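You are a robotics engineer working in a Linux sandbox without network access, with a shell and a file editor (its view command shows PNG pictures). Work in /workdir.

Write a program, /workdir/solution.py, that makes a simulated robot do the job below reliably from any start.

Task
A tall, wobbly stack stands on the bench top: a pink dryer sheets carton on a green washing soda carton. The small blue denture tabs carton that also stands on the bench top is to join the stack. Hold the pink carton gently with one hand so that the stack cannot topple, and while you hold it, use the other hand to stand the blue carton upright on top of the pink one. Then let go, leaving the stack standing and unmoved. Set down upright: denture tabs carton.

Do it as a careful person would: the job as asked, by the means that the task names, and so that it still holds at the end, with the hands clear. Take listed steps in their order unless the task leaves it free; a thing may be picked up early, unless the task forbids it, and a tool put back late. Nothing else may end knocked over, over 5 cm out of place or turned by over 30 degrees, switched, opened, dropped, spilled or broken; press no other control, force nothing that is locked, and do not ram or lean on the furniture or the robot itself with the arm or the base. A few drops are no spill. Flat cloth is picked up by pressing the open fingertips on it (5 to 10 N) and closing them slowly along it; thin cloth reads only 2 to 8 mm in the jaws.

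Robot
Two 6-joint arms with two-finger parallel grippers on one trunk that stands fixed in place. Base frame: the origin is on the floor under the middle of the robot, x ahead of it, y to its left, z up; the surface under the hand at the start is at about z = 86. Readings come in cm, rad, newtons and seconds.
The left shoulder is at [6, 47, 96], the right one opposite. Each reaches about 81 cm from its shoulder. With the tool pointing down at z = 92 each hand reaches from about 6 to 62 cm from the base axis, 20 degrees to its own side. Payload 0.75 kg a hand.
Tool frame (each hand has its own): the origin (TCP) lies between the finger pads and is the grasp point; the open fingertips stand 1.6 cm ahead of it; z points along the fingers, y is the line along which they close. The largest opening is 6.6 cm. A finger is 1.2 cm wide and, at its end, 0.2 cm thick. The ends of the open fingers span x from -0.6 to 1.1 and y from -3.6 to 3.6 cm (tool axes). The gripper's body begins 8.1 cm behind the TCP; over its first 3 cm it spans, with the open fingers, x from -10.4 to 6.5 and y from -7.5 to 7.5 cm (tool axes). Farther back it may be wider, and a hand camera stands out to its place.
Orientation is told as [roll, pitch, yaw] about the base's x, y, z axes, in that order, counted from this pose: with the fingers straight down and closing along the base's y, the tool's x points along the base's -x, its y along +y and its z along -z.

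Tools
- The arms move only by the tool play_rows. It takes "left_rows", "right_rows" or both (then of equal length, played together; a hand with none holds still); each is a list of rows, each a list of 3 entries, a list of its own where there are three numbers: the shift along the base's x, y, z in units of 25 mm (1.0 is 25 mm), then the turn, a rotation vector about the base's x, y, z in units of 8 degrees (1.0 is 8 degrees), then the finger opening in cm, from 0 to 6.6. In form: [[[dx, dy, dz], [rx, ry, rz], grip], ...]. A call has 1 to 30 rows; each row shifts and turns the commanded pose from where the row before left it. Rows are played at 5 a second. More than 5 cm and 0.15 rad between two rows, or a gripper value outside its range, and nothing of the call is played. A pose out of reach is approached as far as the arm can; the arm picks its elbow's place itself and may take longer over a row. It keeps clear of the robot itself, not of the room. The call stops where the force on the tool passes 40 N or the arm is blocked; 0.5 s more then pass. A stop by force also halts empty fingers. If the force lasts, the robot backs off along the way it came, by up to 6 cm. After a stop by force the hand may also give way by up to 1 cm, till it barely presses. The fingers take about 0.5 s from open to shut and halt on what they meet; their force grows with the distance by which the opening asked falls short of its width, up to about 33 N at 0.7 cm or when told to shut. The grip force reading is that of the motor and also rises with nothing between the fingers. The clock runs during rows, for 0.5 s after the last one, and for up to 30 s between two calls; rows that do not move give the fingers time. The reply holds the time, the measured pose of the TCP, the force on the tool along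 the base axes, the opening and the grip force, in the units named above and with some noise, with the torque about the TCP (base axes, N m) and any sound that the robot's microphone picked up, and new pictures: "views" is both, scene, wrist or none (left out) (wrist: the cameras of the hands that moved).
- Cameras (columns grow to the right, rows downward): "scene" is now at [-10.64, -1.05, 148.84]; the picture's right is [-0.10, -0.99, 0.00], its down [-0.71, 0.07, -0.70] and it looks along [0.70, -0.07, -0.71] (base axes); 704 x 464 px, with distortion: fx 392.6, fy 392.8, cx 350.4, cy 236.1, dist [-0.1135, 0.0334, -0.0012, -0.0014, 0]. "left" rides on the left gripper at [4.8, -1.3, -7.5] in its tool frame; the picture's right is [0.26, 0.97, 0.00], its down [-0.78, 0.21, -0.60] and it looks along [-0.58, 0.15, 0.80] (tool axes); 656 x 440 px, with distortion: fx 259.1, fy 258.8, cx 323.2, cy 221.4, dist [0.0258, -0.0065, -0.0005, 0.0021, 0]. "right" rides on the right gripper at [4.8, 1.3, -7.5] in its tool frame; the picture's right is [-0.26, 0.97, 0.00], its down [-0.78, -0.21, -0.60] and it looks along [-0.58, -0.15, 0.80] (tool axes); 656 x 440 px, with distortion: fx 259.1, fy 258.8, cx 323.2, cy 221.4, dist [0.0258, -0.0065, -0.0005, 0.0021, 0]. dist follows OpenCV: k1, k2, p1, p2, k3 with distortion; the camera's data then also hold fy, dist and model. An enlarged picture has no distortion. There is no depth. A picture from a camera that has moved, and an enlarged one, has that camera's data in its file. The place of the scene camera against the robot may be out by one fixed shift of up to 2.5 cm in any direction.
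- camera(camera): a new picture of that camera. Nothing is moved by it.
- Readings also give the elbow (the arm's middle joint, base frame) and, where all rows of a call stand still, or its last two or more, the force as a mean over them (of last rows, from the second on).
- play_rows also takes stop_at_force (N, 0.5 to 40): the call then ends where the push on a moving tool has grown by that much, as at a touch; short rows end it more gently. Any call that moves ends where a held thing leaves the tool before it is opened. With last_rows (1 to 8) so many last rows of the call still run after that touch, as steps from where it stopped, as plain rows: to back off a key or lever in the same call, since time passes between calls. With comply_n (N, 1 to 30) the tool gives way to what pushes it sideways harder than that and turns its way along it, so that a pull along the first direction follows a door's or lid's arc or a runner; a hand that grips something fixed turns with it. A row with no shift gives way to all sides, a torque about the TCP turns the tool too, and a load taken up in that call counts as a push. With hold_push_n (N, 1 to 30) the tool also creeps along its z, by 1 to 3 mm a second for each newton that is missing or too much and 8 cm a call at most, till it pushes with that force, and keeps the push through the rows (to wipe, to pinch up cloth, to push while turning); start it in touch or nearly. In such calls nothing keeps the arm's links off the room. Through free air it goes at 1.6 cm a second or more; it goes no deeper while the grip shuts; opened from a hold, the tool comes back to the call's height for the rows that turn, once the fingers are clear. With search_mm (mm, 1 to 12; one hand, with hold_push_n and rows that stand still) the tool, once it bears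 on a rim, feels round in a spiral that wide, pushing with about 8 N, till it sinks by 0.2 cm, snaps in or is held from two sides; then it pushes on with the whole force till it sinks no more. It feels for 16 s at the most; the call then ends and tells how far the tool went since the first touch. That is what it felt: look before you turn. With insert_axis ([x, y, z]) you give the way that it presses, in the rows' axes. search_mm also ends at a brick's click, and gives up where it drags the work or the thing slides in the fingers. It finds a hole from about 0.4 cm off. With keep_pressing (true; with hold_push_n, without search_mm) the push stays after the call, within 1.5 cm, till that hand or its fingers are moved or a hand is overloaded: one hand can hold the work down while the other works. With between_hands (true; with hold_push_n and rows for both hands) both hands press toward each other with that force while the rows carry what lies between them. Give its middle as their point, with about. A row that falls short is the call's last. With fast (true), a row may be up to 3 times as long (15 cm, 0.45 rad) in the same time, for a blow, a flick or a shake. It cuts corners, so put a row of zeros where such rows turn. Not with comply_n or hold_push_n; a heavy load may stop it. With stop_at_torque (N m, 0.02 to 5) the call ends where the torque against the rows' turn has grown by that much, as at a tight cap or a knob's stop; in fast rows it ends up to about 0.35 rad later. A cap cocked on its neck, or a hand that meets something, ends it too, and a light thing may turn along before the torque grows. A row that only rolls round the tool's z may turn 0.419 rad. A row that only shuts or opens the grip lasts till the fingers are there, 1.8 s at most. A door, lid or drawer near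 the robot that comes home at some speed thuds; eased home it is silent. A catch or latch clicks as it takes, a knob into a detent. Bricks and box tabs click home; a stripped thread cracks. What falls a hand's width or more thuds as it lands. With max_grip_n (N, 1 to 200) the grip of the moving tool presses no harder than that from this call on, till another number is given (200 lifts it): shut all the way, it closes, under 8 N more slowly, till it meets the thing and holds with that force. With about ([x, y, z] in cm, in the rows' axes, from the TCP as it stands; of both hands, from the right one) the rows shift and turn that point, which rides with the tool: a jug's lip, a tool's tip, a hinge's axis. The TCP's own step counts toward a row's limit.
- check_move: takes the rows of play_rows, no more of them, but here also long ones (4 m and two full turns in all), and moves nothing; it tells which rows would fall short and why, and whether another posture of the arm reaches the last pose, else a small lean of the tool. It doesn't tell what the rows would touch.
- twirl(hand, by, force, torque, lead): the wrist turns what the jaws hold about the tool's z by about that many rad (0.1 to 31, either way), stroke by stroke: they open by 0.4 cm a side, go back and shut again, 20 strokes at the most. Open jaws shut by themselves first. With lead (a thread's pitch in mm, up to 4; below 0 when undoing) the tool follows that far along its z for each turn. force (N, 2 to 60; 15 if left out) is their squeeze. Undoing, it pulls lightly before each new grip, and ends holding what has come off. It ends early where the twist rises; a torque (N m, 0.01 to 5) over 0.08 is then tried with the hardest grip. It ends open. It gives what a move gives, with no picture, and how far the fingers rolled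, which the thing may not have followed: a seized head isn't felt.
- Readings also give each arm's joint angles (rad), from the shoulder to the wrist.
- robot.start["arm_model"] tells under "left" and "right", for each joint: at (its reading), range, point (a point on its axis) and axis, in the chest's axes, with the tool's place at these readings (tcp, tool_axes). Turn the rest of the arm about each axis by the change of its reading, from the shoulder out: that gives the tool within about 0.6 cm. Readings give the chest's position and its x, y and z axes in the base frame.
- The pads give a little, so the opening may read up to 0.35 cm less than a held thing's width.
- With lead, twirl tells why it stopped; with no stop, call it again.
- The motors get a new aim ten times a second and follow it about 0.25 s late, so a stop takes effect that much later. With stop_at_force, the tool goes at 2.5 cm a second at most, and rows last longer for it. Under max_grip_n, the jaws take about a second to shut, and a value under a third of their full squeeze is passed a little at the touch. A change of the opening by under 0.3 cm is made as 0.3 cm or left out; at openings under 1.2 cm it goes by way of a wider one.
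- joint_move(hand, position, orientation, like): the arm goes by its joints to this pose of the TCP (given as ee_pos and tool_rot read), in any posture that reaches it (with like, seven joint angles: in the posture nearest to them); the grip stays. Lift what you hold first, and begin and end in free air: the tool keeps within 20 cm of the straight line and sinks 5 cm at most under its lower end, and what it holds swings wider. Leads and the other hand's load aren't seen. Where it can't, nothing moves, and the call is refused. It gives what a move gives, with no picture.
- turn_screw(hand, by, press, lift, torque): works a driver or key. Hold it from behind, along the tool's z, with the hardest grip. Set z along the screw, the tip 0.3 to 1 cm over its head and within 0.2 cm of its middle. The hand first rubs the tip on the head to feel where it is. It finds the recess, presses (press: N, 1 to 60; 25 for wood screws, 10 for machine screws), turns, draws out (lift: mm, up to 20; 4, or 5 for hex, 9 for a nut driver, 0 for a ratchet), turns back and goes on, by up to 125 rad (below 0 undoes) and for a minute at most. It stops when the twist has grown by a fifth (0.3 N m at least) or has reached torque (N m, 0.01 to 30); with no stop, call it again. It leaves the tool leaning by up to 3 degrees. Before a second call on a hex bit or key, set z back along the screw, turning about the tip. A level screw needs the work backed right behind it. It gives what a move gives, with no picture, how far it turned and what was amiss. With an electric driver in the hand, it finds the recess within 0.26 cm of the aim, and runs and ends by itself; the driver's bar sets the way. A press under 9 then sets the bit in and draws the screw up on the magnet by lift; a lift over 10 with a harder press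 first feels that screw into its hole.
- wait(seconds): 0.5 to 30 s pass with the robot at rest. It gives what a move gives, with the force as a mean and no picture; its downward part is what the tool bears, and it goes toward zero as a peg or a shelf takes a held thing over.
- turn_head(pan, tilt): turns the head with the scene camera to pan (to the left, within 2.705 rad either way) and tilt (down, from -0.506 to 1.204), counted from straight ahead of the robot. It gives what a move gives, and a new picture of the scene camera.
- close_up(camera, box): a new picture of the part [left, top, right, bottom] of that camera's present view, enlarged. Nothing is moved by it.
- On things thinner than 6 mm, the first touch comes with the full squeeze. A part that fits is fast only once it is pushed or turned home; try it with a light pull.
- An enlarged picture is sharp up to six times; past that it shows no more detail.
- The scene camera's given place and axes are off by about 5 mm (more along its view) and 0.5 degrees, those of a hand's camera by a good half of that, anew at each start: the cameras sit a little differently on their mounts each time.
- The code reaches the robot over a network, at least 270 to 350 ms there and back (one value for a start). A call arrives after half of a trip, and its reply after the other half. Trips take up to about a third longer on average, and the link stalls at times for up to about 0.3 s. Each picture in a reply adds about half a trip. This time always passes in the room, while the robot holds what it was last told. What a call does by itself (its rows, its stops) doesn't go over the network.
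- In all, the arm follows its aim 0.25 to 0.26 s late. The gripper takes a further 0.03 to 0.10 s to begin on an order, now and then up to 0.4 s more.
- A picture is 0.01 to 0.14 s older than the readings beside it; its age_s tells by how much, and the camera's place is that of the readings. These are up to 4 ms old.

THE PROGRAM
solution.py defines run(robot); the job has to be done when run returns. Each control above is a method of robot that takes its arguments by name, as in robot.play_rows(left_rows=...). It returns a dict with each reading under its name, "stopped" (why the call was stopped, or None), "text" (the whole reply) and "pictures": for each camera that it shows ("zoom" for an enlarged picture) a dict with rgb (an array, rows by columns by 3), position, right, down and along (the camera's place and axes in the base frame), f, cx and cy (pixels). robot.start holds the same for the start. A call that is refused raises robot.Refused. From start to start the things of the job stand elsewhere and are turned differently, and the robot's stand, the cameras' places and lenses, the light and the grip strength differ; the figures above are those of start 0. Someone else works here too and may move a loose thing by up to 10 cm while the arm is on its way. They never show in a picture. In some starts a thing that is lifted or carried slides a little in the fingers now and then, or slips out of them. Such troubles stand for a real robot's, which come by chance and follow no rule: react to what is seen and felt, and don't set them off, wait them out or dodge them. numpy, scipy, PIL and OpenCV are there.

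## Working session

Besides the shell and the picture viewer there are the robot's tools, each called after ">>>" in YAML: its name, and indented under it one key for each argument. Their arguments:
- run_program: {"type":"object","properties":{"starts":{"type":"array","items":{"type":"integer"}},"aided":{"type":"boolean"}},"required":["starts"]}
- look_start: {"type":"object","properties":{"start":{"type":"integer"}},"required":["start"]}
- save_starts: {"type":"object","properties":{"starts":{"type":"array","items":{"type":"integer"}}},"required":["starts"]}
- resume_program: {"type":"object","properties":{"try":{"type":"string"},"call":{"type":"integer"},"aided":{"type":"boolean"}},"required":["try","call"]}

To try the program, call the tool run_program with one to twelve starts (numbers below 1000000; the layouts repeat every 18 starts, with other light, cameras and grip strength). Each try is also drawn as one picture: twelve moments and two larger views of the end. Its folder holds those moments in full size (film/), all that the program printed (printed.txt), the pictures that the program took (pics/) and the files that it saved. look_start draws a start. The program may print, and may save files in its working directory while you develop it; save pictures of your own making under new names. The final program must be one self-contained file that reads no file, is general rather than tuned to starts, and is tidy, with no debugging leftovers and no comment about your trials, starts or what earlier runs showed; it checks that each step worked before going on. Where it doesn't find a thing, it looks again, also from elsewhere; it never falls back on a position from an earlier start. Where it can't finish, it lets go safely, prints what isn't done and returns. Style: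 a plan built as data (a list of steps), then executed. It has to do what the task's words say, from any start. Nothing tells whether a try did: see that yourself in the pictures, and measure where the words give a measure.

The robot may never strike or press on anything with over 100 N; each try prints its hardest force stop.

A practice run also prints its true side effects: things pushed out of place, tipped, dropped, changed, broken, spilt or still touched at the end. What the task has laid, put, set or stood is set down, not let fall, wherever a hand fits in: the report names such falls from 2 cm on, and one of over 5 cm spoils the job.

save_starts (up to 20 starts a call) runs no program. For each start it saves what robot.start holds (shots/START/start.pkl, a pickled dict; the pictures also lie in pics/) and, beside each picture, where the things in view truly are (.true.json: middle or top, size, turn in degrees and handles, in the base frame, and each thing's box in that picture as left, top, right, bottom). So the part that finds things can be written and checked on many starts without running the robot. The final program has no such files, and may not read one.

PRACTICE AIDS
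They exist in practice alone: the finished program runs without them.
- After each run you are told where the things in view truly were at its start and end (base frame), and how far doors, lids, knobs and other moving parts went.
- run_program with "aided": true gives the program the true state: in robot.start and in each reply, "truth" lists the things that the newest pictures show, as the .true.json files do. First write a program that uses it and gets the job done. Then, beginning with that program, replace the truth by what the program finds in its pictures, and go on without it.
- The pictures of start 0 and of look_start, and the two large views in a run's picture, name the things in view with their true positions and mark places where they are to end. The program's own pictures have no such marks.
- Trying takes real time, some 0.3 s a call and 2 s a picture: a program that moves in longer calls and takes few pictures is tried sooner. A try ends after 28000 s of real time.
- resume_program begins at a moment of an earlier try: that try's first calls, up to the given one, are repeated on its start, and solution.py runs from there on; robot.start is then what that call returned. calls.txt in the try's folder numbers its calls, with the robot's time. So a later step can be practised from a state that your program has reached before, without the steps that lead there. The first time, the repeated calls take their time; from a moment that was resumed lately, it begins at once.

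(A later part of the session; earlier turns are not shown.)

View /workdir/v/a.png

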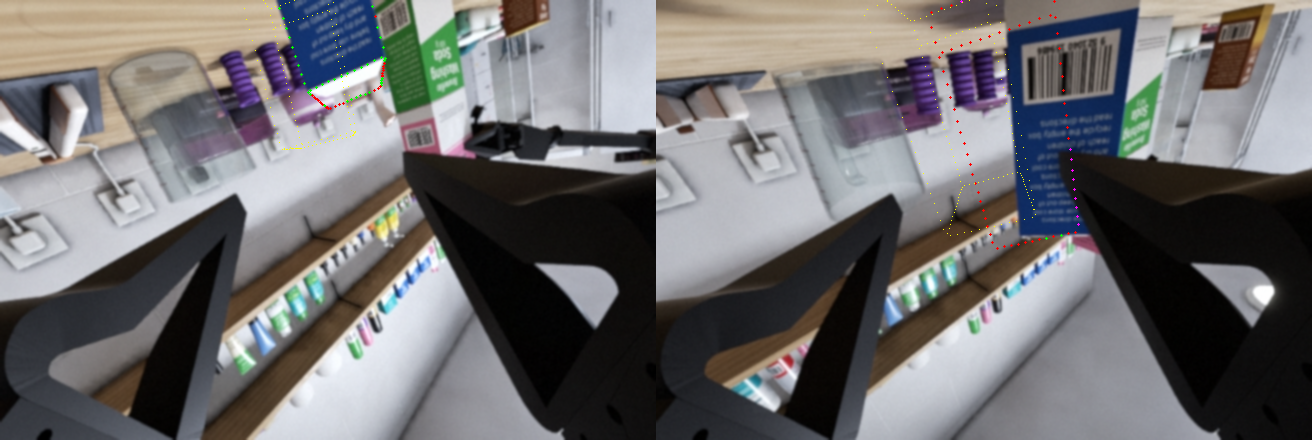

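```bash
cd /workdir; ls; wc -l dev/*.py; cat dev/p1_base.py dev/p2_vision.py
```

```text
dev
pics
runs
shots
solution.py
start0
v
    7 dev/build.py
   42 dev/dbg.py
   45 dev/ex1.py
   46 dev/ex2.py
   10 dev/ex3.py
   31 dev/fing.py
   51 dev/fing2.py
   46 dev/footer.py
   44 dev/kin.py
   11 dev/mont.py
   89 dev/p1_base.py
  374 dev/p2_vision.py
  186 dev/p3_arm.py
  179 dev/p4_plan.py
  276 dev/p5_job.py
    9 dev/summ.py
   15 dev/t1.py
   15 dev/t10.py
   14 dev/t11.py
   10 dev/t12.py
   11 dev/t13.py
   19 dev/t14.py
    8 dev/t15.py
   17 dev/t16.py
   13 dev/t17.py
    6 dev/t18.py
   11 dev/t19.py
   16 dev/t2.py
   22 dev/t20.py
   15 dev/t21.py
   15 dev/t3.py
   19 dev/t4.py
   24 dev/t5.py
   25 dev/t6.py
   19 dev/t7.py
   15 dev/t8.py
   18 dev/t9.py
 1773 total
"""Stand the blue denture tabs carton on the stack while the other hand steadies the pink carton.

Lengths are in cm and angles in rad; poses are 4 x 4 matrices in the base frame.
"""
import itertools
from collections import namedtuple

import cv2
import numpy as np
from scipy.optimize import least_squares
from scipy.spatial.transform import Rotation

DEG = np.pi / 180
BENCH_Z = 86.0
OPEN = 6.6
UP = np.array([0.0, 0.0, 1.0])
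TOOL_DOWN = np.diag([-1.0, 1.0, -1.0])


class Trouble(Exception):
    """A step did not have its intended result."""


# ---------------------------------------------------------------- poses

def unit(v):
    return v / np.maximum(np.linalg.norm(v, axis=-1, keepdims=True), 1e-9)


def ramp(x, zero, one):
    return np.clip((x - zero) / (one - zero), 0.0, 1.0)


def wrap(angle):
    return (angle + np.pi) % (2 * np.pi) - np.pi


def turn(vector):
    return Rotation.from_rotvec(vector).as_matrix()


def turn_between(a, b):
    """The rotation vector, in base axes, that takes pose a to pose b."""
    return Rotation.from_matrix(b[:3, :3] @ a[:3, :3].T).as_rotvec()


def pose(place=(0, 0, 0), axes=np.eye(3)):
    out = np.eye(4)
    out[:3, :3], out[:3, 3] = axes, place
    return out


def inverse(a):
    return pose(-a[:3, :3].T @ a[:3, 3], a[:3, :3].T)


def carry(a, points):
    return points @ a[:3, :3].T + a[:3, 3]


def nudged(a, shift=(0, 0, 0), vector=(0, 0, 0)):
    """Pose a, shifted along the base axes and turned about its own origin."""
    return pose(a[:3, 3] + shift, turn(vector) @ a[:3, :3])


def blend(a, b, share):
    return nudged(a, (b[:3, 3] - a[:3, 3]) * share, turn_between(a, b) * share)


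def standing(place, yaw):
    return pose(place, turn(UP * yaw))


def yaw_of(a):
    return np.arctan2(a[1, 0], a[0, 0])


def tilt_of(a):
    return np.arccos(np.clip(a[2, 2], -1, 1))


def apart(a, b):
    return np.linalg.norm(a[:3, 3] - b[:3, 3])


def facing(box, direction):
    """Of the two equal ways to name an upright carton's pose, the one whose x runs along direction."""
    return box if box[:3, 0] @ direction >= 0 else box @ standing((0, 0, 0), np.pi)


# ---------------------------------------------------------------- seeing cartons

INK, CARD, MIXED = 1, 0, -1


class Carton:
    """A carton's shape and print. Its x runs along the broad faces, y across them, z up."""

    STRIP = 0.12
    BROAD_INK, BROAD_CARD = 0.54, 0.42

    def __init__(self, name, size, hue, hue_slack, saturation):
        self.name, self.half = name, np.array(size) / 2
        self.hue, self.hue_slack, self.saturation = hue, hue_slack, saturation
        self.spots = self._spots()
        self.rims = self._rims()

    def _print_at(self, axis, point):
        height = (point[2] / self.half[2] + 1) / 2
        if axis == 0:
            return INK if height > self.STRIP else CARD
        if axis == 1 and height > self.BROAD_CARD:
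            return INK if height > self.BROAD_INK else MIXED
        return CARD

    def _spots(self):
        """Points spread over the faces, with their normals and what is printed there."""
        rows = []
        for axis, sign in itertools.product(range(3), (-1, 1)):
            normal = sign * np.eye(3)[axis]
            others = [k for k in range(3) if k != axis]
            grids = [np.linspace(-0.88, 0.88, int(2 * self.half[k])) for k in others]
            for shares in itertools.product(*grids):
                point = normal * self.half
                point[others] = self.half[others] * shares
                rows.append((point, normal, self._print_at(axis, point)))
        return [np.array(column) for column in zip(*rows)]

    def _rims(self):
        """Points on each face's border: tangent, way inward, own and neighbour normal and print."""
        rows = []
        for axis, across in itertools.permutations(range(3), 2):
            run = 3 - axis - across
            tangent = np.eye(3)[run]
            for sign, end in itertools.product((-1, 1), repeat=2):
                normal, beyond = sign * np.eye(3)[axis], end * np.eye(3)[across]
                for share in np.linspace(-0.92, 0.92, max(12, int(4 * self.half[run]))):
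                    point = (normal + beyond + share * tangent) * self.half
                    rows.append((point, tangent, -beyond, normal, beyond,
                                 self._print_at(axis, point), self._print_at(across, point)))
                    if axis == 0 and across == 2 and end < 0:
                        above = point + UP * 2 * self.half[2] * self.STRIP
                        rows.append((above, tangent, UP, normal, normal, INK, CARD))
        return [np.array(column) for column in zip(*rows)]


PINK = Carton("pink carton", (10.5, 5.5, 15.0), hue=335, hue_slack=30, saturation=0.22)
GREEN = Carton("green carton", (10.5, 5.5, 15.0), hue=120, hue_slack=40, saturation=0.35)
BLUE = Carton("blue carton", (7.8, 4.5, 10.5), hue=220, hue_slack=22, saturation=0.38)

Sighting = namedtuple("Sighting", "pose support match")


class View:
    """One picture, with its camera and the part of it that the fingers hide."""

    def __init__(self, picture, camera=None):
        self.rgb = cv2.GaussianBlur(np.asarray(picture["rgb"], np.float32) / 255, (0, 0), 0.8)
        self.hsv = cv2.cvtColor(self.rgb, cv2.COLOR_RGB2HSV)
        self.size = np.array(self.rgb.shape[1::-1])
        self.focal = np.array([picture["f"], picture.get("fy", picture["f"])])
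        self.centre = np.array([picture["cx"], picture["cy"]])
        self.dist = np.array(picture.get("dist", np.zeros(5)), float)
        self.camera = self.stated_camera(picture) if camera is None else camera
        self.free = np.ones(self.rgb.shape[:2], np.float32)

    @staticmethod
    def stated_camera(picture):
        axes = np.column_stack([picture["right"], picture["down"], picture["along"]])
        return pose(picture["position"], Rotation.from_matrix(axes).as_matrix())

    def pixels(self, points):
        local = (points - self.camera[:3, 3]) @ self.camera[:3, :3]
        depth = np.maximum(local[..., 2], 0.3)
        x, y = np.clip(local[..., 0] / depth, -2, 2), np.clip(local[..., 1] / depth, -2, 2)
        k1, k2, p1, p2, k3 = self.dist
        r2 = x * x + y * y
        radial = 1 + r2 * (k1 + r2 * (k2 + r2 * k3))
        bent = np.stack([x * radial + 2 * p1 * x * y + p2 * (r2 + 2 * x * x),
                         y * radial + 2 * p2 * x * y + p1 * (r2 + 2 * y * y)], -1)
        return bent * self.focal + self.centre

    def at_height(self, pixel, z):
        """The point of the level plane z that shows at this pixel."""
        flat = ((np.array(pixel) - self.centre) / self.focal).reshape(1, 1, 2)
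        ray = self.camera[:3, :3] @ np.append(cv2.undistortPoints(flat, np.eye(3), self.dist), 1)
        return self.camera[:3, 3] + ray * (z - self.camera[2, 3]) / min(ray[2], -0.05)

    @staticmethod
    def read(layer, pixels):
        """A layer's values at rows of pixels; zero outside the picture."""
        pixels = pixels.astype(np.float32)
        return cv2.remap(layer, pixels[..., 0], pixels[..., 1], cv2.INTER_LINEAR)

    def ink(self, carton):
        """How much each pixel looks like the carton's colour, from 0 to 1."""
        hue, saturation, value = cv2.split(self.hsv)
        off = np.abs((hue - carton.hue + 180) % 360 - 180)
        return (ramp(off, carton.hue_slack, 0.6 * carton.hue_slack) * ramp(value * saturation, 0.04, 0.08)
                * ramp(saturation, 0.6 * carton.saturation, 1.2 * carton.saturation))

    def card(self):
        """How much each pixel looks like bare white card, from 0 to 1."""
        return ramp(self.hsv[..., 1], 0.45, 0.05) * ramp(self.hsv[..., 2], 0.12, 0.3)

    def edges(self, points, tangents, inward, likeness, reach):
        """Seek across projected edges for the step at which likeness falls off outward.

        Gives the edge pixels, their outward normals, and which were in view and which were found.
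        """
        at = self.pixels(points)
        along = unit(self.pixels(points + 0.01 * tangents) - at)
        out = along[:, ::-1] * (1, -1)
        out *= np.where(((self.pixels(points + 0.01 * inward) - at) * out).sum(1) > 0, -1, 1)[:, None]
        steps = np.arange(-reach - 3, reach + 3.1, 0.5)
        line = at[:, None] + out[:, None] * steps[:, None]
        colour = sum(self.read(self.rgb, line + k * along[:, None]) for k in (-2, 0, 2)) / 3
        slope = np.linalg.norm(colour[:, 7:-5] - colour[:, 5:-7], axis=2)
        like, free = likeness(line), self.read(self.free, line) > 0.99
        clear = free[:, :-12] & free[:, 12:]
        score = slope * ramp(like[:, :-12] - like[:, 12:], 0.1, 0.6) * clear
        score *= 1 - 0.5 * (steps[6:-6] / reach) ** 2
        each = np.arange(len(at))
        best = score.argmax(1)
        found = score[each, best] > 0.008
        for _ in range(3):
            best = np.clip(best, 1, slope.shape[1] - 2)
            best = best + np.argmax([slope[each, best + k] for k in (-1, 0, 1)], 0) - 1
        best = np.clip(best, 1, slope.shape[1] - 2)
        a, b, c = (slope[each, best + k] for k in (-1, 0, 1))
        offset = steps[6:-6][best] + 0.5 * np.clip(0.5 * (a - c) / np.minimum(a - 2 * b + c, -1e-6), -1, 1)
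        shown = clear[:, clear.shape[1] // 2]
        return at + out * offset[:, None], out, shown, found & shown


class Finder:
    """Fits a carton's pose to one view: coarsely by its colours, then finely by its edges."""

    def __init__(self, view, carton):
        self.view, self.carton = view, carton
        self.ink, self.card = view.ink(carton), view.card()
        self.white = self.card * (0.3 + view.hsv[..., 2])

    def layers(self, box):
        """Ink with its lettering closed over, and card, both softened to suit the carton's size."""
        per_cm = self.view.focal[0] / apart(box, self.view.camera)
        side = 2 * int(np.clip(0.45 * per_cm, 1, 7)) + 1
        closed = cv2.morphologyEx(self.ink, cv2.MORPH_CLOSE, np.ones((side, side), np.uint8))
        return [cv2.GaussianBlur(layer, (0, 0), min(0.2 * per_cm, 5)) for layer in (closed, self.card)]

    def match(self, boxes, layers):
        """For each pose, how well the colours in the picture agree with it, 1 at best."""
        view, boxes = self.view, np.array(boxes)
        axes, places = boxes[:, :3, :3], boxes[:, None, :3, 3]
        eye = (view.camera[:3, 3] - places) @ axes

        def mean(layer, points, weights, blind):
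            pixels = view.pixels(points @ axes.transpose(0, 2, 1) + places)
            weights = weights * view.read(view.free, pixels)
            return ((view.read(layer, pixels) * weights).sum(1) + 2 * blind) / (weights.sum(1) + 2)

        points, normals, printed = self.carton.spots
        shown = np.maximum((unit(eye - points) * normals).sum(2), 0)
        rim, _, _, own, other, own_print, _ = (column[::2] for column in self.carton.rims)
        border = (((eye - rim) * own).sum(2) > 0) & (((eye - rim) * other).sum(2) <= 0)
        sight = unit(rim - eye)
        away = unit(own + other - sight * (sight * (own + other)).sum(2, keepdims=True))
        ink, card = layers
        return (0.75 * mean(ink, points, shown * (printed == INK), 0.3)
                + 0.25 * mean(card - ink, points, shown * (printed == CARD), 0.5)
                - 0.6 * mean(ink, rim + 0.7 * away, border * (own_print == INK), 0.2))

    def coarse(self, guess, spread):
        """Search round a guess; spread gives the likely error of its place and its turn."""
        layers, random = self.layers(guess), np.random.default_rng(0)
        middle, scatter = np.zeros(6), np.diag(np.square(spread))
        for _ in range(6):
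            trials = random.multivariate_normal(middle, scatter, 160)
            trials[0] = middle
            boxes = np.tile(guess, (len(trials), 1, 1))
            boxes[:, :3, :3] = turn(trials[:, 3:]) @ guess[:3, :3]
            boxes[:, :3, 3] += trials[:, :3]
            scores = self.match(boxes, layers) - 0.003 * np.square(trials / spread).sum(1)
            best = trials[np.argsort(-scores)[:20]]
            middle, scatter = best.mean(0), 0.75 * np.cov(best.T) + 0.25 * scatter
        return nudged(guess, middle[:3], middle[3:])

    def _edges(self, box, reach):
        points, tangents, inward, own, other, own_print, other_print = self.carton.rims
        sight = carry(inverse(box), self.view.camera[:3, 3]) - points
        two_tone = (own_print == INK) & (other_print == CARD)
        use = ((sight * own).sum(1) > 0) & (own_print != MIXED) & (((sight * other).sum(1) <= 0) | two_tone)
        inked, axes = own_print[use] == INK, box[:3, :3].T

        def likeness(line):
            return np.where(inked[:, None], self.view.read(self.ink, line), self.view.read(self.white, line))

        return (points[use], inked) + self.view.edges(
            carry(box, points[use]), tangents[use] @ axes, inward[use] @ axes, likeness, reach)

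    def fine(self, box, guess, spread):
        """Pull a pose onto the edges in the picture, held loosely to the guess."""
        probes = 1e-4 * np.eye(6)
        for reach in (12, 8, 5, 3, 2):
            points, inked, edge, out, shown, found = self._edges(box, reach)
            if found.sum() < 15:
                return Sighting(box, 0.0, 0.0)

            def gaps_at(trial):
                return ((self.view.pixels(carry(trial, points)) - edge) * out).sum(1)

            hold = np.square(0.5 * reach / spread)
            for _ in range(8):
                gaps = gaps_at(box)
                slopes = np.array([gaps_at(nudged(box, probe[:3], probe[3:])) - gaps for probe in probes]) / 1e-4
                weighted = slopes * found / (1 + (4 * gaps / reach) ** 2)
                drift = np.concatenate([box[:3, 3] - guess[:3, 3], turn_between(guess, box)])
                step = -np.linalg.solve(weighted @ slopes.T + np.diag(hold), weighted @ gaps + hold * drift)
                box = nudged(box, step[:3], step[3:])
        near = found & (np.abs(gaps_at(box)) < 1.2)
        weights = np.where(inked, 1.0, 0.5) * shown
        return Sighting(box, (weights * near).sum() / (weights.sum() + 5), self.match([box], self.layers(box))[0])

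    def fit(self, guess, spread):
        """The best of several fits, since a face seen edge-on can trap a single one."""
        spread = np.array(spread, float)
        rough = self.coarse(guess, spread)
        sight = unit(self.view.camera[:3, 3] - rough[:3, 3])
        front = rough[:3, 3] + sight * np.min(self.carton.half / np.maximum(np.abs(sight @ rough[:3, :3]), 1e-6))
        fits = []
        for vector in (turn_between(rough, guess), np.zeros(3), UP * 4 * DEG, -UP * 4 * DEG):
            start = pose(front, turn(vector)) @ pose(-front) @ rough
            fits.append(self.fine(start, guess, spread))
        return max(fits, key=lambda fit: fit.support + fit.match)

    def best_stance(self, place, stances, reach):
        """Of these ways to stand, each at any yaw and a little way round a place, the likeliest pose."""
        shifts = np.linspace(-reach, reach, 5)
        boxes = [standing(place + (x, y, 0), yaw) @ stance for stance in stances
                 for x in shifts for y in shifts for yaw in np.arange(12) * np.pi / 12]
        scores = self.match(boxes, self.layers(boxes[0]))
        return Sighting(boxes[scores.argmax()], 0.0, scores.max())

    def candidates(self, foot):
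        """Poses fitted at each patch of the carton's colour within the arms' reach, the likeliest first."""
        patches = cv2.GaussianBlur(self.ink, (0, 0), 10)
        height, rough = self.carton.half[2], []
        for _ in range(10):
            _, peak, _, pixel = cv2.minMaxLoc(patches)
            cv2.circle(patches, pixel, 30, 0, -1)
            place = self.view.at_height(pixel, foot + 1.3 * height)
            if peak > 0.2 and 10 < place[0] < 70 and abs(place[1]) < 60:
                place[:2] += unit(place[:2] - self.view.camera[:2, 3]) * self.carton.half[1]
                rough.append(self.best_stance(place - UP * 0.3 * height, [np.eye(4)], 2.0))
        rough = sorted(rough, key=lambda seen: -seen.match)[:4]
        fits = [self.fit(seen.pose, (1.5, 1.5, 1.5, DEG, DEG, 15 * DEG)) for seen in rough if seen.match > 0.3]
        return sorted(fits, key=lambda seen: -seen.support - seen.match)


# ---------------------------------------------------------------- seeing the fingers

def finger_outline(opening, side):
    """A finger in its tool frame: two tip corners and the ways the edges run back from them."""
    return (np.array([0.875, side * (opening / 2 + 0.03), 1.72]), np.array([0.182, side * 0.49, -1]),
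            np.array([-0.15, side * (opening / 2 + 0.01), 1.72]), np.array([-0.348, side * 0.093, -1]))


def hide_fingers(view, hand, opening):
    for side in (-1, 1):
        near, near_way, far, far_way = finger_outline(opening, side)
        runs = np.linspace(0, 6, 7)[:, None]
        outline = np.vstack([(near + runs * near_way)[::-1], far + 1.3 * runs * far_way,
                             far + 8 * far_way + (0, 6 * side, 0)])
        corners = [np.round(view.pixels(carry(hand, outline))).astype(np.int32)]
        cv2.fillPoly(view.free, corners, 0)
        cv2.polylines(view.free, corners, True, 0, 5)


def calibrate_mount(picture, mount):
    """Correct a hand camera's pose in the tool frame by where the open fingers show. None if they don't."""
    view = View(picture, mount)
    dark = ramp(view.hsv[..., 2], 0.45, 0.1)
    rows = []
    for side in (-1, 1):
        near, near_way, far, far_way = finger_outline(OPEN, side)
        inside = (near + far) / 2 + 0.75 * (near_way + far_way)
        for start, way, shares in ((near, near_way, np.linspace(0.3, 2.5, 12)),
                                   (near, far - near, np.linspace(0.25, 0.75, 5)),
                                   (far, far_way, np.linspace(0.3, 5, 20))):
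            rows += [(start + share * way, way, inside - start) for share in shares]
    points, tangents, inward = (np.array(column) for column in zip(*rows))
    spread, error = np.array([0.25, 0.25, 0.3, 0.2 * DEG, 0.2 * DEG, 0.2 * DEG]), np.zeros(6)
    for reach in (26, 14, 8, 4, 2):
        edge, out, _, found = view.edges(points, tangents, inward, lambda line: view.read(dark, line), reach)

        def misses(trial):
            view.camera = nudged(mount, trial[:3], trial[3:])
            return np.concatenate([((view.pixels(points) - edge) * out).sum(1) * found, 0.5 * trial / spread])

        error = least_squares(misses, error, x_scale=spread, loss="soft_l1", f_scale=reach / 6).x
        near = found & (np.abs(misses(error)[:len(points)]) < 1)
    return view.camera if min(half.mean() for half in np.split(near, 2)) > 0.6 else None



# ---------------------------------------------------------------- the head camera

def credible(seen, support=0.5):
    return seen.support > support and seen.match > 0.5


class Head:
    """The head camera. The known height of the stack corrects the camera's stated height."""

    GAZES = ((-0.1, 0.78), (-0.6, 0.8), (0.45, 0.8), (-0.1, 1.1))

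    def __init__(self, robot):
        self.robot, self.lift = robot, 0.0
        self.wide = self._view(robot.start["pictures"]["scene"])

    def _view(self, picture):
        return View(picture, nudged(View.stated_camera(picture), UP * self.lift))

    def raise_by(self, rise):
        self.lift += rise
        self.wide.camera = nudged(self.wide.camera, UP * rise)

    def gaze(self, pan, tilt):
        self.wide = self._view(self.robot.turn_head(pan=float(pan), tilt=float(tilt))["pictures"]["scene"])

    def close_up(self, *things):
        """An enlarged view of some (carton, pose) pairs, with the black grippers masked out."""
        signs = np.array(list(itertools.product((-1, 1), repeat=3)))
        corners = np.vstack([carry(box, signs * (carton.half + 1.5)) for carton, box in things])
        pixels = self.wide.pixels(corners)
        if np.any(pixels < -10) or np.any(pixels > self.wide.size + 10):
            x, y, z = corners.mean(0) - self.wide.camera[:3, 3]
            self.gaze(np.arctan2(y, x), min(np.arctan2(-z, np.hypot(x, y)), 1.2))
            pixels = self.wide.pixels(corners)
        size = self.wide.size * np.clip((np.ptp(pixels, axis=0) / self.wide.size).max(), 0.2, 1)
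        corner = np.clip((pixels.min(0) + pixels.max(0) - size) / 2, 0, self.wide.size - size)
        box = [int(value) for value in (*corner, *(corner + size))]
        view = self._view(self.robot.close_up(camera="scene", box=box)["pictures"]["zoom"])
        _, saturation, value = cv2.split(view.hsv)
        dark = ((value < 0.24) & (value * saturation < 0.05)).astype(np.uint8)
        view.free = 1 - cv2.erode(dark, np.ones((7, 7))).astype(np.float32)
        return view

    def confirm(self, carton, box, spread):
        """The carton's pose near where it is expected, or None if it isn't there."""
        seen = Finder(self.close_up((carton, box)), carton).fit(box, spread)
        say("confirm", carton.name, box, seen)  # DEV
        return seen.pose if credible(seen) else None

    def search(self, carton, foot):
        """Look all over the bench for a carton that stands at this height."""
        for gaze in self.GAZES:
            self.gaze(*gaze)
            for seen in Finder(self.wide, carton).candidates(foot)[:2]:
                box = self.confirm(carton, seen.pose, (1, 1, 1, DEG, DEG, 4 * DEG)) if credible(seen, 0.4) else None
                if box is not None:
                    return box
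        raise Trouble(f"the {carton.name} is nowhere to be seen")
```

```bash
cd /workdir; cat dev/p3_arm.py dev/p4_plan.py
```

```text
# ---------------------------------------------------------------- moving an arm

class Chain:
    """An arm's kinematics: a turning shoulder, an elbow and a three-joint wrist."""

    JOINTS = [0, 1, 3, 4, 5, 6]

    def __init__(self, start, side):
        model = start["arm_model"][side]
        points = np.array(model["point"])
        self.chest = pose(start["chest position"], np.array(start["chest axes"]).T)
        self.shoulder, upper, lower = points[1], points[3] - points[1], points[5] - points[3]
        self.upper, self.lower = np.linalg.norm(upper), np.linalg.norm(lower)
        self.tool = np.linalg.norm(model["tcp"] - points[5])
        self.crook = np.arcsin(np.cross(UP, unit(upper)) @ model["axis"][1]) - model["at"][1]
        self.sense = np.sign(model["axis"][0][2])
        self.low, self.high = np.array(model["range"])[self.JOINTS].T

    def _forearm(self, swing, pitch):
        return Rotation.from_euler("ZY", np.stack([self.sense * swing, pitch], -1))

    def links(self, postures):
        """Elbows, wrists and tool poses for rows of joint angles."""
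        q = np.atleast_2d(postures)
        forearm = self._forearm(q[:, 0], q[:, 1] + q[:, 2])
        elbow = self.shoulder + self._forearm(q[:, 0], q[:, 1] + self.crook).apply(UP * self.upper)
        wrist = elbow + forearm.apply(UP * self.lower)
        tools = np.tile(np.eye(4), (len(q), 1, 1))
        tools[:, :3, :3] = (forearm * Rotation.from_euler("ZYZ", q[:, 3:] * (self.sense, 1, self.sense))).as_matrix()
        tools[:, :3, 3] = wrist + tools[:, :3, 2] * self.tool
        return carry(self.chest, elbow), carry(self.chest, wrist), self.chest @ tools

    def solve(self, tool, bend):
        """The joint angles for a tool pose, with the wrist bent one way (1) or the other (-1); None if too far."""
        tool = inverse(self.chest) @ tool
        reach = tool[:3, 3] - tool[:3, 2] * self.tool - self.shoulder
        span = np.linalg.norm(reach)
        if not 8 < span < self.upper + self.lower - 0.1:
            return None
        lean = np.arccos(reach[2] / span)
        upper = lean - np.arccos((span ** 2 + self.upper ** 2 - self.lower ** 2) / (2 * span * self.upper))
        lower = lean + np.arccos((span ** 2 + self.lower ** 2 - self.upper ** 2) / (2 * span * self.lower))
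        swing = self.sense * np.arctan2(reach[1], reach[0])
        wrist = self._forearm(swing, lower).as_matrix().T @ tool[:3, :3]
        return np.array([swing, upper - self.crook, lower - upper + self.crook,
                         self.sense * np.arctan2(bend * wrist[1, 2], bend * wrist[0, 2]),
                         bend * np.arccos(np.clip(wrist[2, 2], -1, 1)),
                         self.sense * np.arctan2(bend * wrist[2, 1], -bend * wrist[2, 0])])

    def slack(self, postures):
        """The least angle by which these postures stay inside the joints' ranges."""
        return min(np.min(postures - self.low), np.min(self.high - postures))


def between(a, b, count):
    """Evenly spaced values after a, up to and including b."""
    return a + np.multiply.outer(np.arange(1, count + 1) / count, b - a)


class Arm:
    """Drives one arm to poses of the world as the head camera sees it.

    Each joint trails its command by a sag and by a dead band of friction; both are learnt from
    the readings and added to the command. The hand also lies a little off where it is read; the
    cameras tell by how much, and `offset` and `twist` keep that.
    """

    SAG = np.array([0, -13, -7, -4, 0, 0]) / 1000
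    BAND = np.array([3, 17, 7.5, 3.5, 5, 3]) / 1000
    JITTER = 0.0025

    def __init__(self, robot, side):
        self.robot, self.side, self.chain = robot, side, Chain(robot.start, side)
        self.offset, self.twist = np.zeros(3), np.zeros(3)
        self.lag = np.column_stack([self.SAG, self.BAND])
        self.doubt = np.tile(np.diag([0.005, 0.002]) ** 2, (6, 1, 1))
        self.heading = np.zeros(6)
        self.opening = OPEN
        self.note(robot.start)
        self.command, self.home = self.read, self.posture
        self.mount = inverse(self.read) @ View.stated_camera(robot.start["pictures"][side])

    def note(self, reply):
        side = self.side
        self.read = pose(reply[side + "_ee_pos"],
                         Rotation.from_euler("xyz", reply[side + "_tool_rot"]).as_matrix() @ TOOL_DOWN)
        self.posture = np.array(reply[side + "_joint angles"])[Chain.JOINTS]
        finer = self.chain.solve(self.read, self.bend)
        if finer is not None and np.abs(finer - self.posture).max() < 0.01:
            self.posture = finer
        self.width = reply[side + "_grip_width"]

    @property
    def hand(self):
        return nudged(self.read, self.offset, self.twist)

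    @property
    def bend(self):
        return 1 if self.posture[4] > 0 else -1

    def is_at(self, hand):
        """Take note of where the hand has been seen to be."""
        self.offset, self.twist = hand[:3, 3] - self.read[:3, 3], turn_between(self.read, hand)

    def solve(self, hand, bend=None):
        return self.chain.solve(nudged(hand, -self.offset, -self.twist), bend or self.bend)

    def _play(self, commands, **options):
        """Command these tool poses, one row each."""
        rows = []
        for command in commands:
            shift, vector = command[:3, 3] - self.command[:3, 3], turn_between(self.command, command)
            count = int(max(np.linalg.norm(shift) / 4.5, np.linalg.norm(vector) / 0.14)) + 1
            rows += [[(shift / count / 2.5).tolist(), (vector / count / (8 * DEG)).tolist(), self.opening]] * count
            self.command = command
        while rows:
            extra = options if len(rows) <= 30 else {}
            reply = self.robot.play_rows(**{self.side + "_rows": rows[:30]}, **extra)
            rows = rows[30:]
            self.note(reply)
            if reply["stopped"]:
                self.command = self.read
                self.doubt[:, 0, 0] += 0.02 ** 2
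                raise Trouble(f"the {self.side} arm was stopped: {reply['stopped']}")
        return reply

    def follow(self, postures, learn=True, **options):
        """Lead the joints through these postures, then ease the command so that they stay put."""
        headings, pivot = [], self.posture
        for posture in postures:
            moved = np.abs(posture - pivot) > 0.002
            self.heading = np.where(moved, np.sign(posture - pivot), self.heading)
            pivot = np.where(moved, posture, pivot)
            headings.append(self.heading)
        travel = np.abs(postures[-1] - self.posture)
        sag, band = self.lag.T
        aims = list(postures + sag + band * headings)
        aims += [aims[-1]] * 2 + [postures[-1] + sag] * learn
        reply = self._play(self.chain.links(aims)[2], **options)
        if learn:
            self._learn(postures[-1] - self.posture, travel)
            self.heading = np.zeros(6)
        return reply

    def _learn(self, misses, travel):
        """One step of a Kalman filter on each joint's sag and dead band."""
        for joint in np.flatnonzero((self.heading != 0) & (np.abs(misses) < 0.05)):
            doubt, slope = self.doubt[joint], np.array([1, self.heading[joint]])
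            doubt[0, 0] += min(0.0007 + 0.006 * travel.max(), 0.006) ** 2
            gain = doubt @ slope / (slope @ doubt @ slope + self.JITTER ** 2)
            self.lag[joint] += gain * misses[joint]
            doubt -= np.outer(gain, slope @ doubt)

    def glide(self, goal, pace=1.0, **options):
        """Move the hand on a straight line, by about pace cm a row."""
        start = self.hand
        count = int(max(apart(start, goal), 25 * np.linalg.norm(turn_between(start, goal))) / pace) + 2
        postures = [self.solve(blend(start, goal, share)) for share in between(0.0, 1.0, count)]
        if any(posture is None for posture in postures) or self.chain.slack(np.array(postures)) < 0.01:
            raise Trouble(f"the {self.side} arm cannot reach there")
        return self.follow(np.array(postures), **options)

    def swing(self, route, pace=3.0, **options):
        """Move from posture to posture along a route, starting and ending gently."""
        dense = np.vstack([self.posture] + [between(a, b, 30) for a, b in zip([self.posture] + route, route)])
        places = self.chain.links(dense)[2][:, :3, 3]
        steps = np.maximum(np.linalg.norm(np.diff(places, axis=0), axis=1), 25 * np.abs(np.diff(dense, axis=0)).max(1))
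        lengths = np.concatenate([[0], np.cumsum(steps)])
        shares = between(0.0, 1.0, int(1.25 * lengths[-1] / pace) + 3)
        shares -= 0.5 * np.sin(2 * np.pi * shares) / (2 * np.pi)
        postures = np.column_stack([np.interp(shares * lengths[-1], lengths, angles) for angles in dense.T])
        reply = self.follow(postures, **options)
        if np.abs(self.posture - route[-1]).max() > 0.2:
            raise Trouble(f"the {self.side} arm did not come into its posture")
        return reply

    def rest(self):
        """Command the posture that the arm has, so that it neither pushes nor creeps."""
        self.heading = np.zeros(6)
        return self._play(self.chain.links([self.posture + self.lag[:, 0]] * 2)[2])

    def grip(self, opening, force):
        self.opening = float(opening)
        return self._play([self.command] * 8, max_grip_n=force)


# ---------------------------------------------------------------- choosing grasps and routes

SIDE_DIP = 10 * DEG
PINCH = 1.0
FINGER_BALLS = [(x, side * y, z, radius) for side in (-1, 1)
                for x, y, z, radius in ((0.3, 3.5, 1.2, 0.6), (0.1, 4.2, -1.5, 1.5), (-0.2, 5.3, -4.8, 2.3))]
BODY_BALLS = [(0, -4.5, -9.6, 3.2), (0, 4.5, -9.6, 3.2), (4.3, -1.3, -9, 2.3), (4.3, 1.3, -9, 2.3),
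              (-5.5, 0, -10, 2.4), (-9.5, 0, -10, 2.4), (0, 0, -10, 3.6), (0, 0, -15, 4), (0, 0, -20, 4.5)]
HAND_BALLS = np.array(FINGER_BALLS + BODY_BALLS)
LOAD_BALLS = np.array([(x, 0, z, 2.6) for x in (-1.8, 1.8) for z in (-3.1, 0, 3.1)])

Grip = namedtuple("Grip", "arm box grasp bend")


def grasp_at(contact, dip):
    """The tool in a carton's frame: along the carton's x, dipping, camera underneath, pinching at contact."""
    axes = turn((0, dip - np.pi / 2, 0)) @ TOOL_DOWN
    return pose(contact - PINCH * axes[:, 2], axes)


def backed(hand, back, up=0.0):
    return nudged(hand, UP * up - back * hand[:3, 2])


def lookout(hand):
    """From where the hand's camera first looks at a carton that it is to take."""
    dip = np.arcsin(-hand[2, 2])
    return nudged(backed(hand, 10, 3), vector=hand[:3, 1] * 12 * DEG * (dip < 45 * DEG))


def both_ways(box):
    return box, box @ standing((0, 0, 0), np.pi)


class Planner:
    """Weighs postures and routes against the bench, the stack and the things that stand about."""

    DETOURS = ((0, 0), (0, 12), (0, 28), (10, 0), (10, 14), (12, 28))

    def __init__(self, arms, pink, foreseen=()):
        self.arms, self.pink, self.foreseen = arms, pink, dict(foreseen)
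        x, y, _ = pink[:3, 3]
        self.solids = [(pose((x, y, BENCH_Z - 50)), np.array([200, 200, 50])),
                       (nudged(pink, -UP * GREEN.half[2]), PINK.half + UP * GREEN.half[2])]
        self.clutter = [(pose((x + 39.5, y, BENCH_Z)), np.array([30, 200, 15])),
                        (pose((x + 18, y + 69, BENCH_Z)), np.array([30, 50, 11]))]

    def other(self, arm):
        return next(each for each in self.arms if each is not arm)

    @staticmethod
    def balls(arm, postures, held=None):
        """Centres, for each posture, and radii of balls that cover hand, forearm and load."""
        elbows, wrists, tools = arm.chain.links(postures)
        local = HAND_BALLS
        if held is not None:
            local = np.vstack([local, np.column_stack([carry(held, LOAD_BALLS[:, :3]), LOAD_BALLS[:, 3]])])
        hand = local[:, :3] @ (turn(arm.twist) @ tools[:, :3, :3]).transpose(0, 2, 1) + tools[:, None, :3, 3]
        forearm = between(wrists, elbows, 5).transpose(1, 0, 2)
        return np.concatenate([hand, forearm], 1) + arm.offset, np.concatenate([local[:, 3], [4.0] * 5])

    def clearance(self, arm, postures, held=None, blue=None):
        """For each posture, the narrowest gap between the arm and its surroundings."""
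        centres, radii = self.balls(arm, postures, held)

        def gaps(box, half):
            beyond = np.abs(carry(inverse(box), centres)) - half
            return np.linalg.norm(np.maximum(beyond, 0), axis=2) + np.minimum(beyond.max(2), 0) - radii

        body = slice(len(FINGER_BALLS), len(HAND_BALLS))
        least = [gaps(*solid).min(1) for solid in self.solids + [(blue, BLUE.half)] * (blue is not None)]
        least += [gaps(*zone)[:, body].min(1) + 1 for zone in self.clutter]
        other = self.other(arm)
        other_centres, other_radii = self.balls(other, self.foreseen.get(other, other.posture))
        spans = np.linalg.norm(centres[:, :, None] - other_centres[0], axis=3) - radii[:, None] - other_radii
        return np.min(least + [spans.min((1, 2)) - 2], 0)

    @staticmethod
    def postures(arm, hands, bend):
        """The postures for a run of hand poses, if the arm has room to correct itself at each."""
        postures = [arm.solve(hand, bend) for hand in hands]
        if any(posture is None for posture in postures):
            return None
        postures = np.array(postures)
        span = np.linalg.norm(arm.chain.links(postures)[1] - carry(arm.chain.chest, arm.chain.shoulder), axis=1)
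        easy = (arm.chain.slack(postures) > 0.15 and np.abs(postures[:, 4]).min() > 0.35
                and span.max() < arm.chain.upper + arm.chain.lower - 1.5
                and np.abs(np.diff(postures, axis=0)).max(initial=0) < 1.0)
        return postures if easy else None

    def route(self, arm, start, goal, held=None, blue=None):
        """The best of some detours from one posture to another, as a list of postures; None if all are tight."""
        first, last = (nudged(tool, arm.offset, arm.twist) for tool in arm.chain.links([start, goal])[2])
        floor = min(2.5, self.clearance(arm, [start, goal], held, blue).min() - 0.4)
        best, least = None, np.inf
        for leave, arrive in itertools.product(self.DETOURS, repeat=2):
            corners = backed(first, *leave), backed(last, *arrive)
            shares = (1,) if held is None else (0.25, 0.5, 0.75, 1)
            stops = [arm.solve(hand, np.sign(start[4])) for hand in (backed(first, leave[0]), corners[0])]
            stops += [arm.solve(blend(*corners, share), np.sign(goal[4])) for share in shares]
            stops = [stop for stop in stops if stop is not None and arm.chain.slack(stop) > 0.1] + [goal]
            line = np.vstack([between(a, b, 12) for a, b in zip([start] + stops, stops)])
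            gaps = self.clearance(arm, line, held, blue)
            steps = np.abs(np.diff(line, axis=0, prepend=[start])) @ (4, 4, 3, 1, 2, 1)
            risk = 30 * np.exp(-gaps / 2)
            if held is not None:
                risk += 20 * (1 - (arm.chain.links(line)[2] @ held)[:, 2, 2])
            if gaps.min() > floor and steps @ (1 + risk) < least:
                best, least = stops, steps @ (1 + risk)
        return best

    def room(self, grip):
        """By how much a way in to a carton on the bench is wider than needed; negative if it won't do."""
        hand = grip.box @ grip.grasp
        hands = [lookout(hand), backed(hand, 6), backed(hand, 3), hand, backed(hand, 0, 4)]
        postures = self.postures(grip.arm, hands, grip.bend)
        if postures is None:
            return -np.inf
        return np.min(self.clearance(grip.arm, postures) - (4.0, 2.0, 1.5, 1.3, 1.3))

    def spot_on_stack(self, arm, held, bend, pink):
        """The blue carton's pose on the pink one, turned no more than the arm's reach demands."""
        square = facing(pink, pink[:3, 3] - carry(arm.chain.chest, arm.chain.shoulder))
        place = pink[:3, 3] + UP * (PINK.half[2] + BLUE.half[2])
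        outward = place - carry(arm.chain.chest, arm.chain.shoulder)
        way = np.sign(wrap(np.arctan2(outward[1], outward[0]) - yaw_of(square)))
        for angle in np.arange(0, 41, 4) * DEG:
            spot = standing(place, yaw_of(square) + way * angle)
            hand = spot @ inverse(held)
            if self.postures(arm, [backed(hand, 10, 4), backed(hand, 0, 2.5), hand], bend) is not None:
                return spot
        return None

    def hold(self, arm):
        """The grip on the pink carton's narrow side that is nearer to this arm."""
        box = facing(self.pink, self.pink[:3, 3] - carry(arm.chain.chest, arm.chain.shoulder))
        return Grip(arm, box, grasp_at(np.array([3.0 - PINK.half[0], 0, 1.0]), SIDE_DIP), 1)

    def grips(self, arm, blue, dips):
        """The grips on the blue carton that there is room for, the roomiest first."""
        grips = [Grip(arm, box, grasp_at(UP * (2.2 + np.sin(dip)), dip), bend)
                 for dip in dips for box in both_ways(blue) for bend in (1, -1)]
        scored = [(min(self.room(grip), 2) - 0.01 * rank, grip) for rank, grip in enumerate(grips)]
        return [grip for room, grip in sorted(scored, key=lambda pair: -pair[0]) if room > 0]

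    def can_carry(self, grip, spot, hover):
        """Whether the arm gets to this grip, and with the carton from there to a hover over the spot."""
        arm, hand = grip.arm, grip.box @ grip.grasp
        look, lifted, there = (arm.solve(each, grip.bend) for each in
                               (lookout(hand), backed(hand, 0, 4), backed(spot @ grip.grasp, *hover)))
        return (there is not None and self.route(arm, arm.posture, look, blue=grip.box) is not None
                and self.route(arm, lifted, there, inverse(grip.grasp)) is not None)

    def side_grip(self, arm, blue):
        """A grip from the side, the only kind with which the arm reaches the top of the stack."""
        hold = self.hold(self.other(arm))
        holding = hold.arm.solve(hold.box @ hold.grasp, hold.bend)
        if holding is None:
            return None
        ahead = Planner(self.arms, self.pink, {hold.arm: holding})
        for grip in ahead.grips(arm, blue, [SIDE_DIP]):
            spot = self.spot_on_stack(arm, inverse(grip.grasp), grip.bend, self.pink)
            if spot is not None and ahead.can_carry(grip, spot, (10, 4)):
                return grip
        return None

    def shift(self, arm, blue):
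        """A grip from above, and a spot on the bench to which it takes the carton for a grip from the side."""
        x, y, _ = self.pink[:3, 3]
        spots = [standing((x + ahead, y + left, blue[2, 3]), yaw * DEG) for ahead, left, yaw in
                 ((-2, -24, 75), (-6, -20, 85), (-2, -24, 25), (-13, -12, 85), (-13, 2, -85), (-13, 2, 90))]
        spots = [spot for spot in spots if any(self.grips(each, spot, [SIDE_DIP]) for each in self.arms)]
        for grip in self.grips(arm, blue, np.array([60, 72, 45, 30, 10]) * DEG):
            for spot in (each for spot in spots for each in both_ways(spot)):
                if self.room(grip._replace(box=spot)) > 0 and self.can_carry(grip, spot, (0, 3)):
                    return grip, spot
        return None
```

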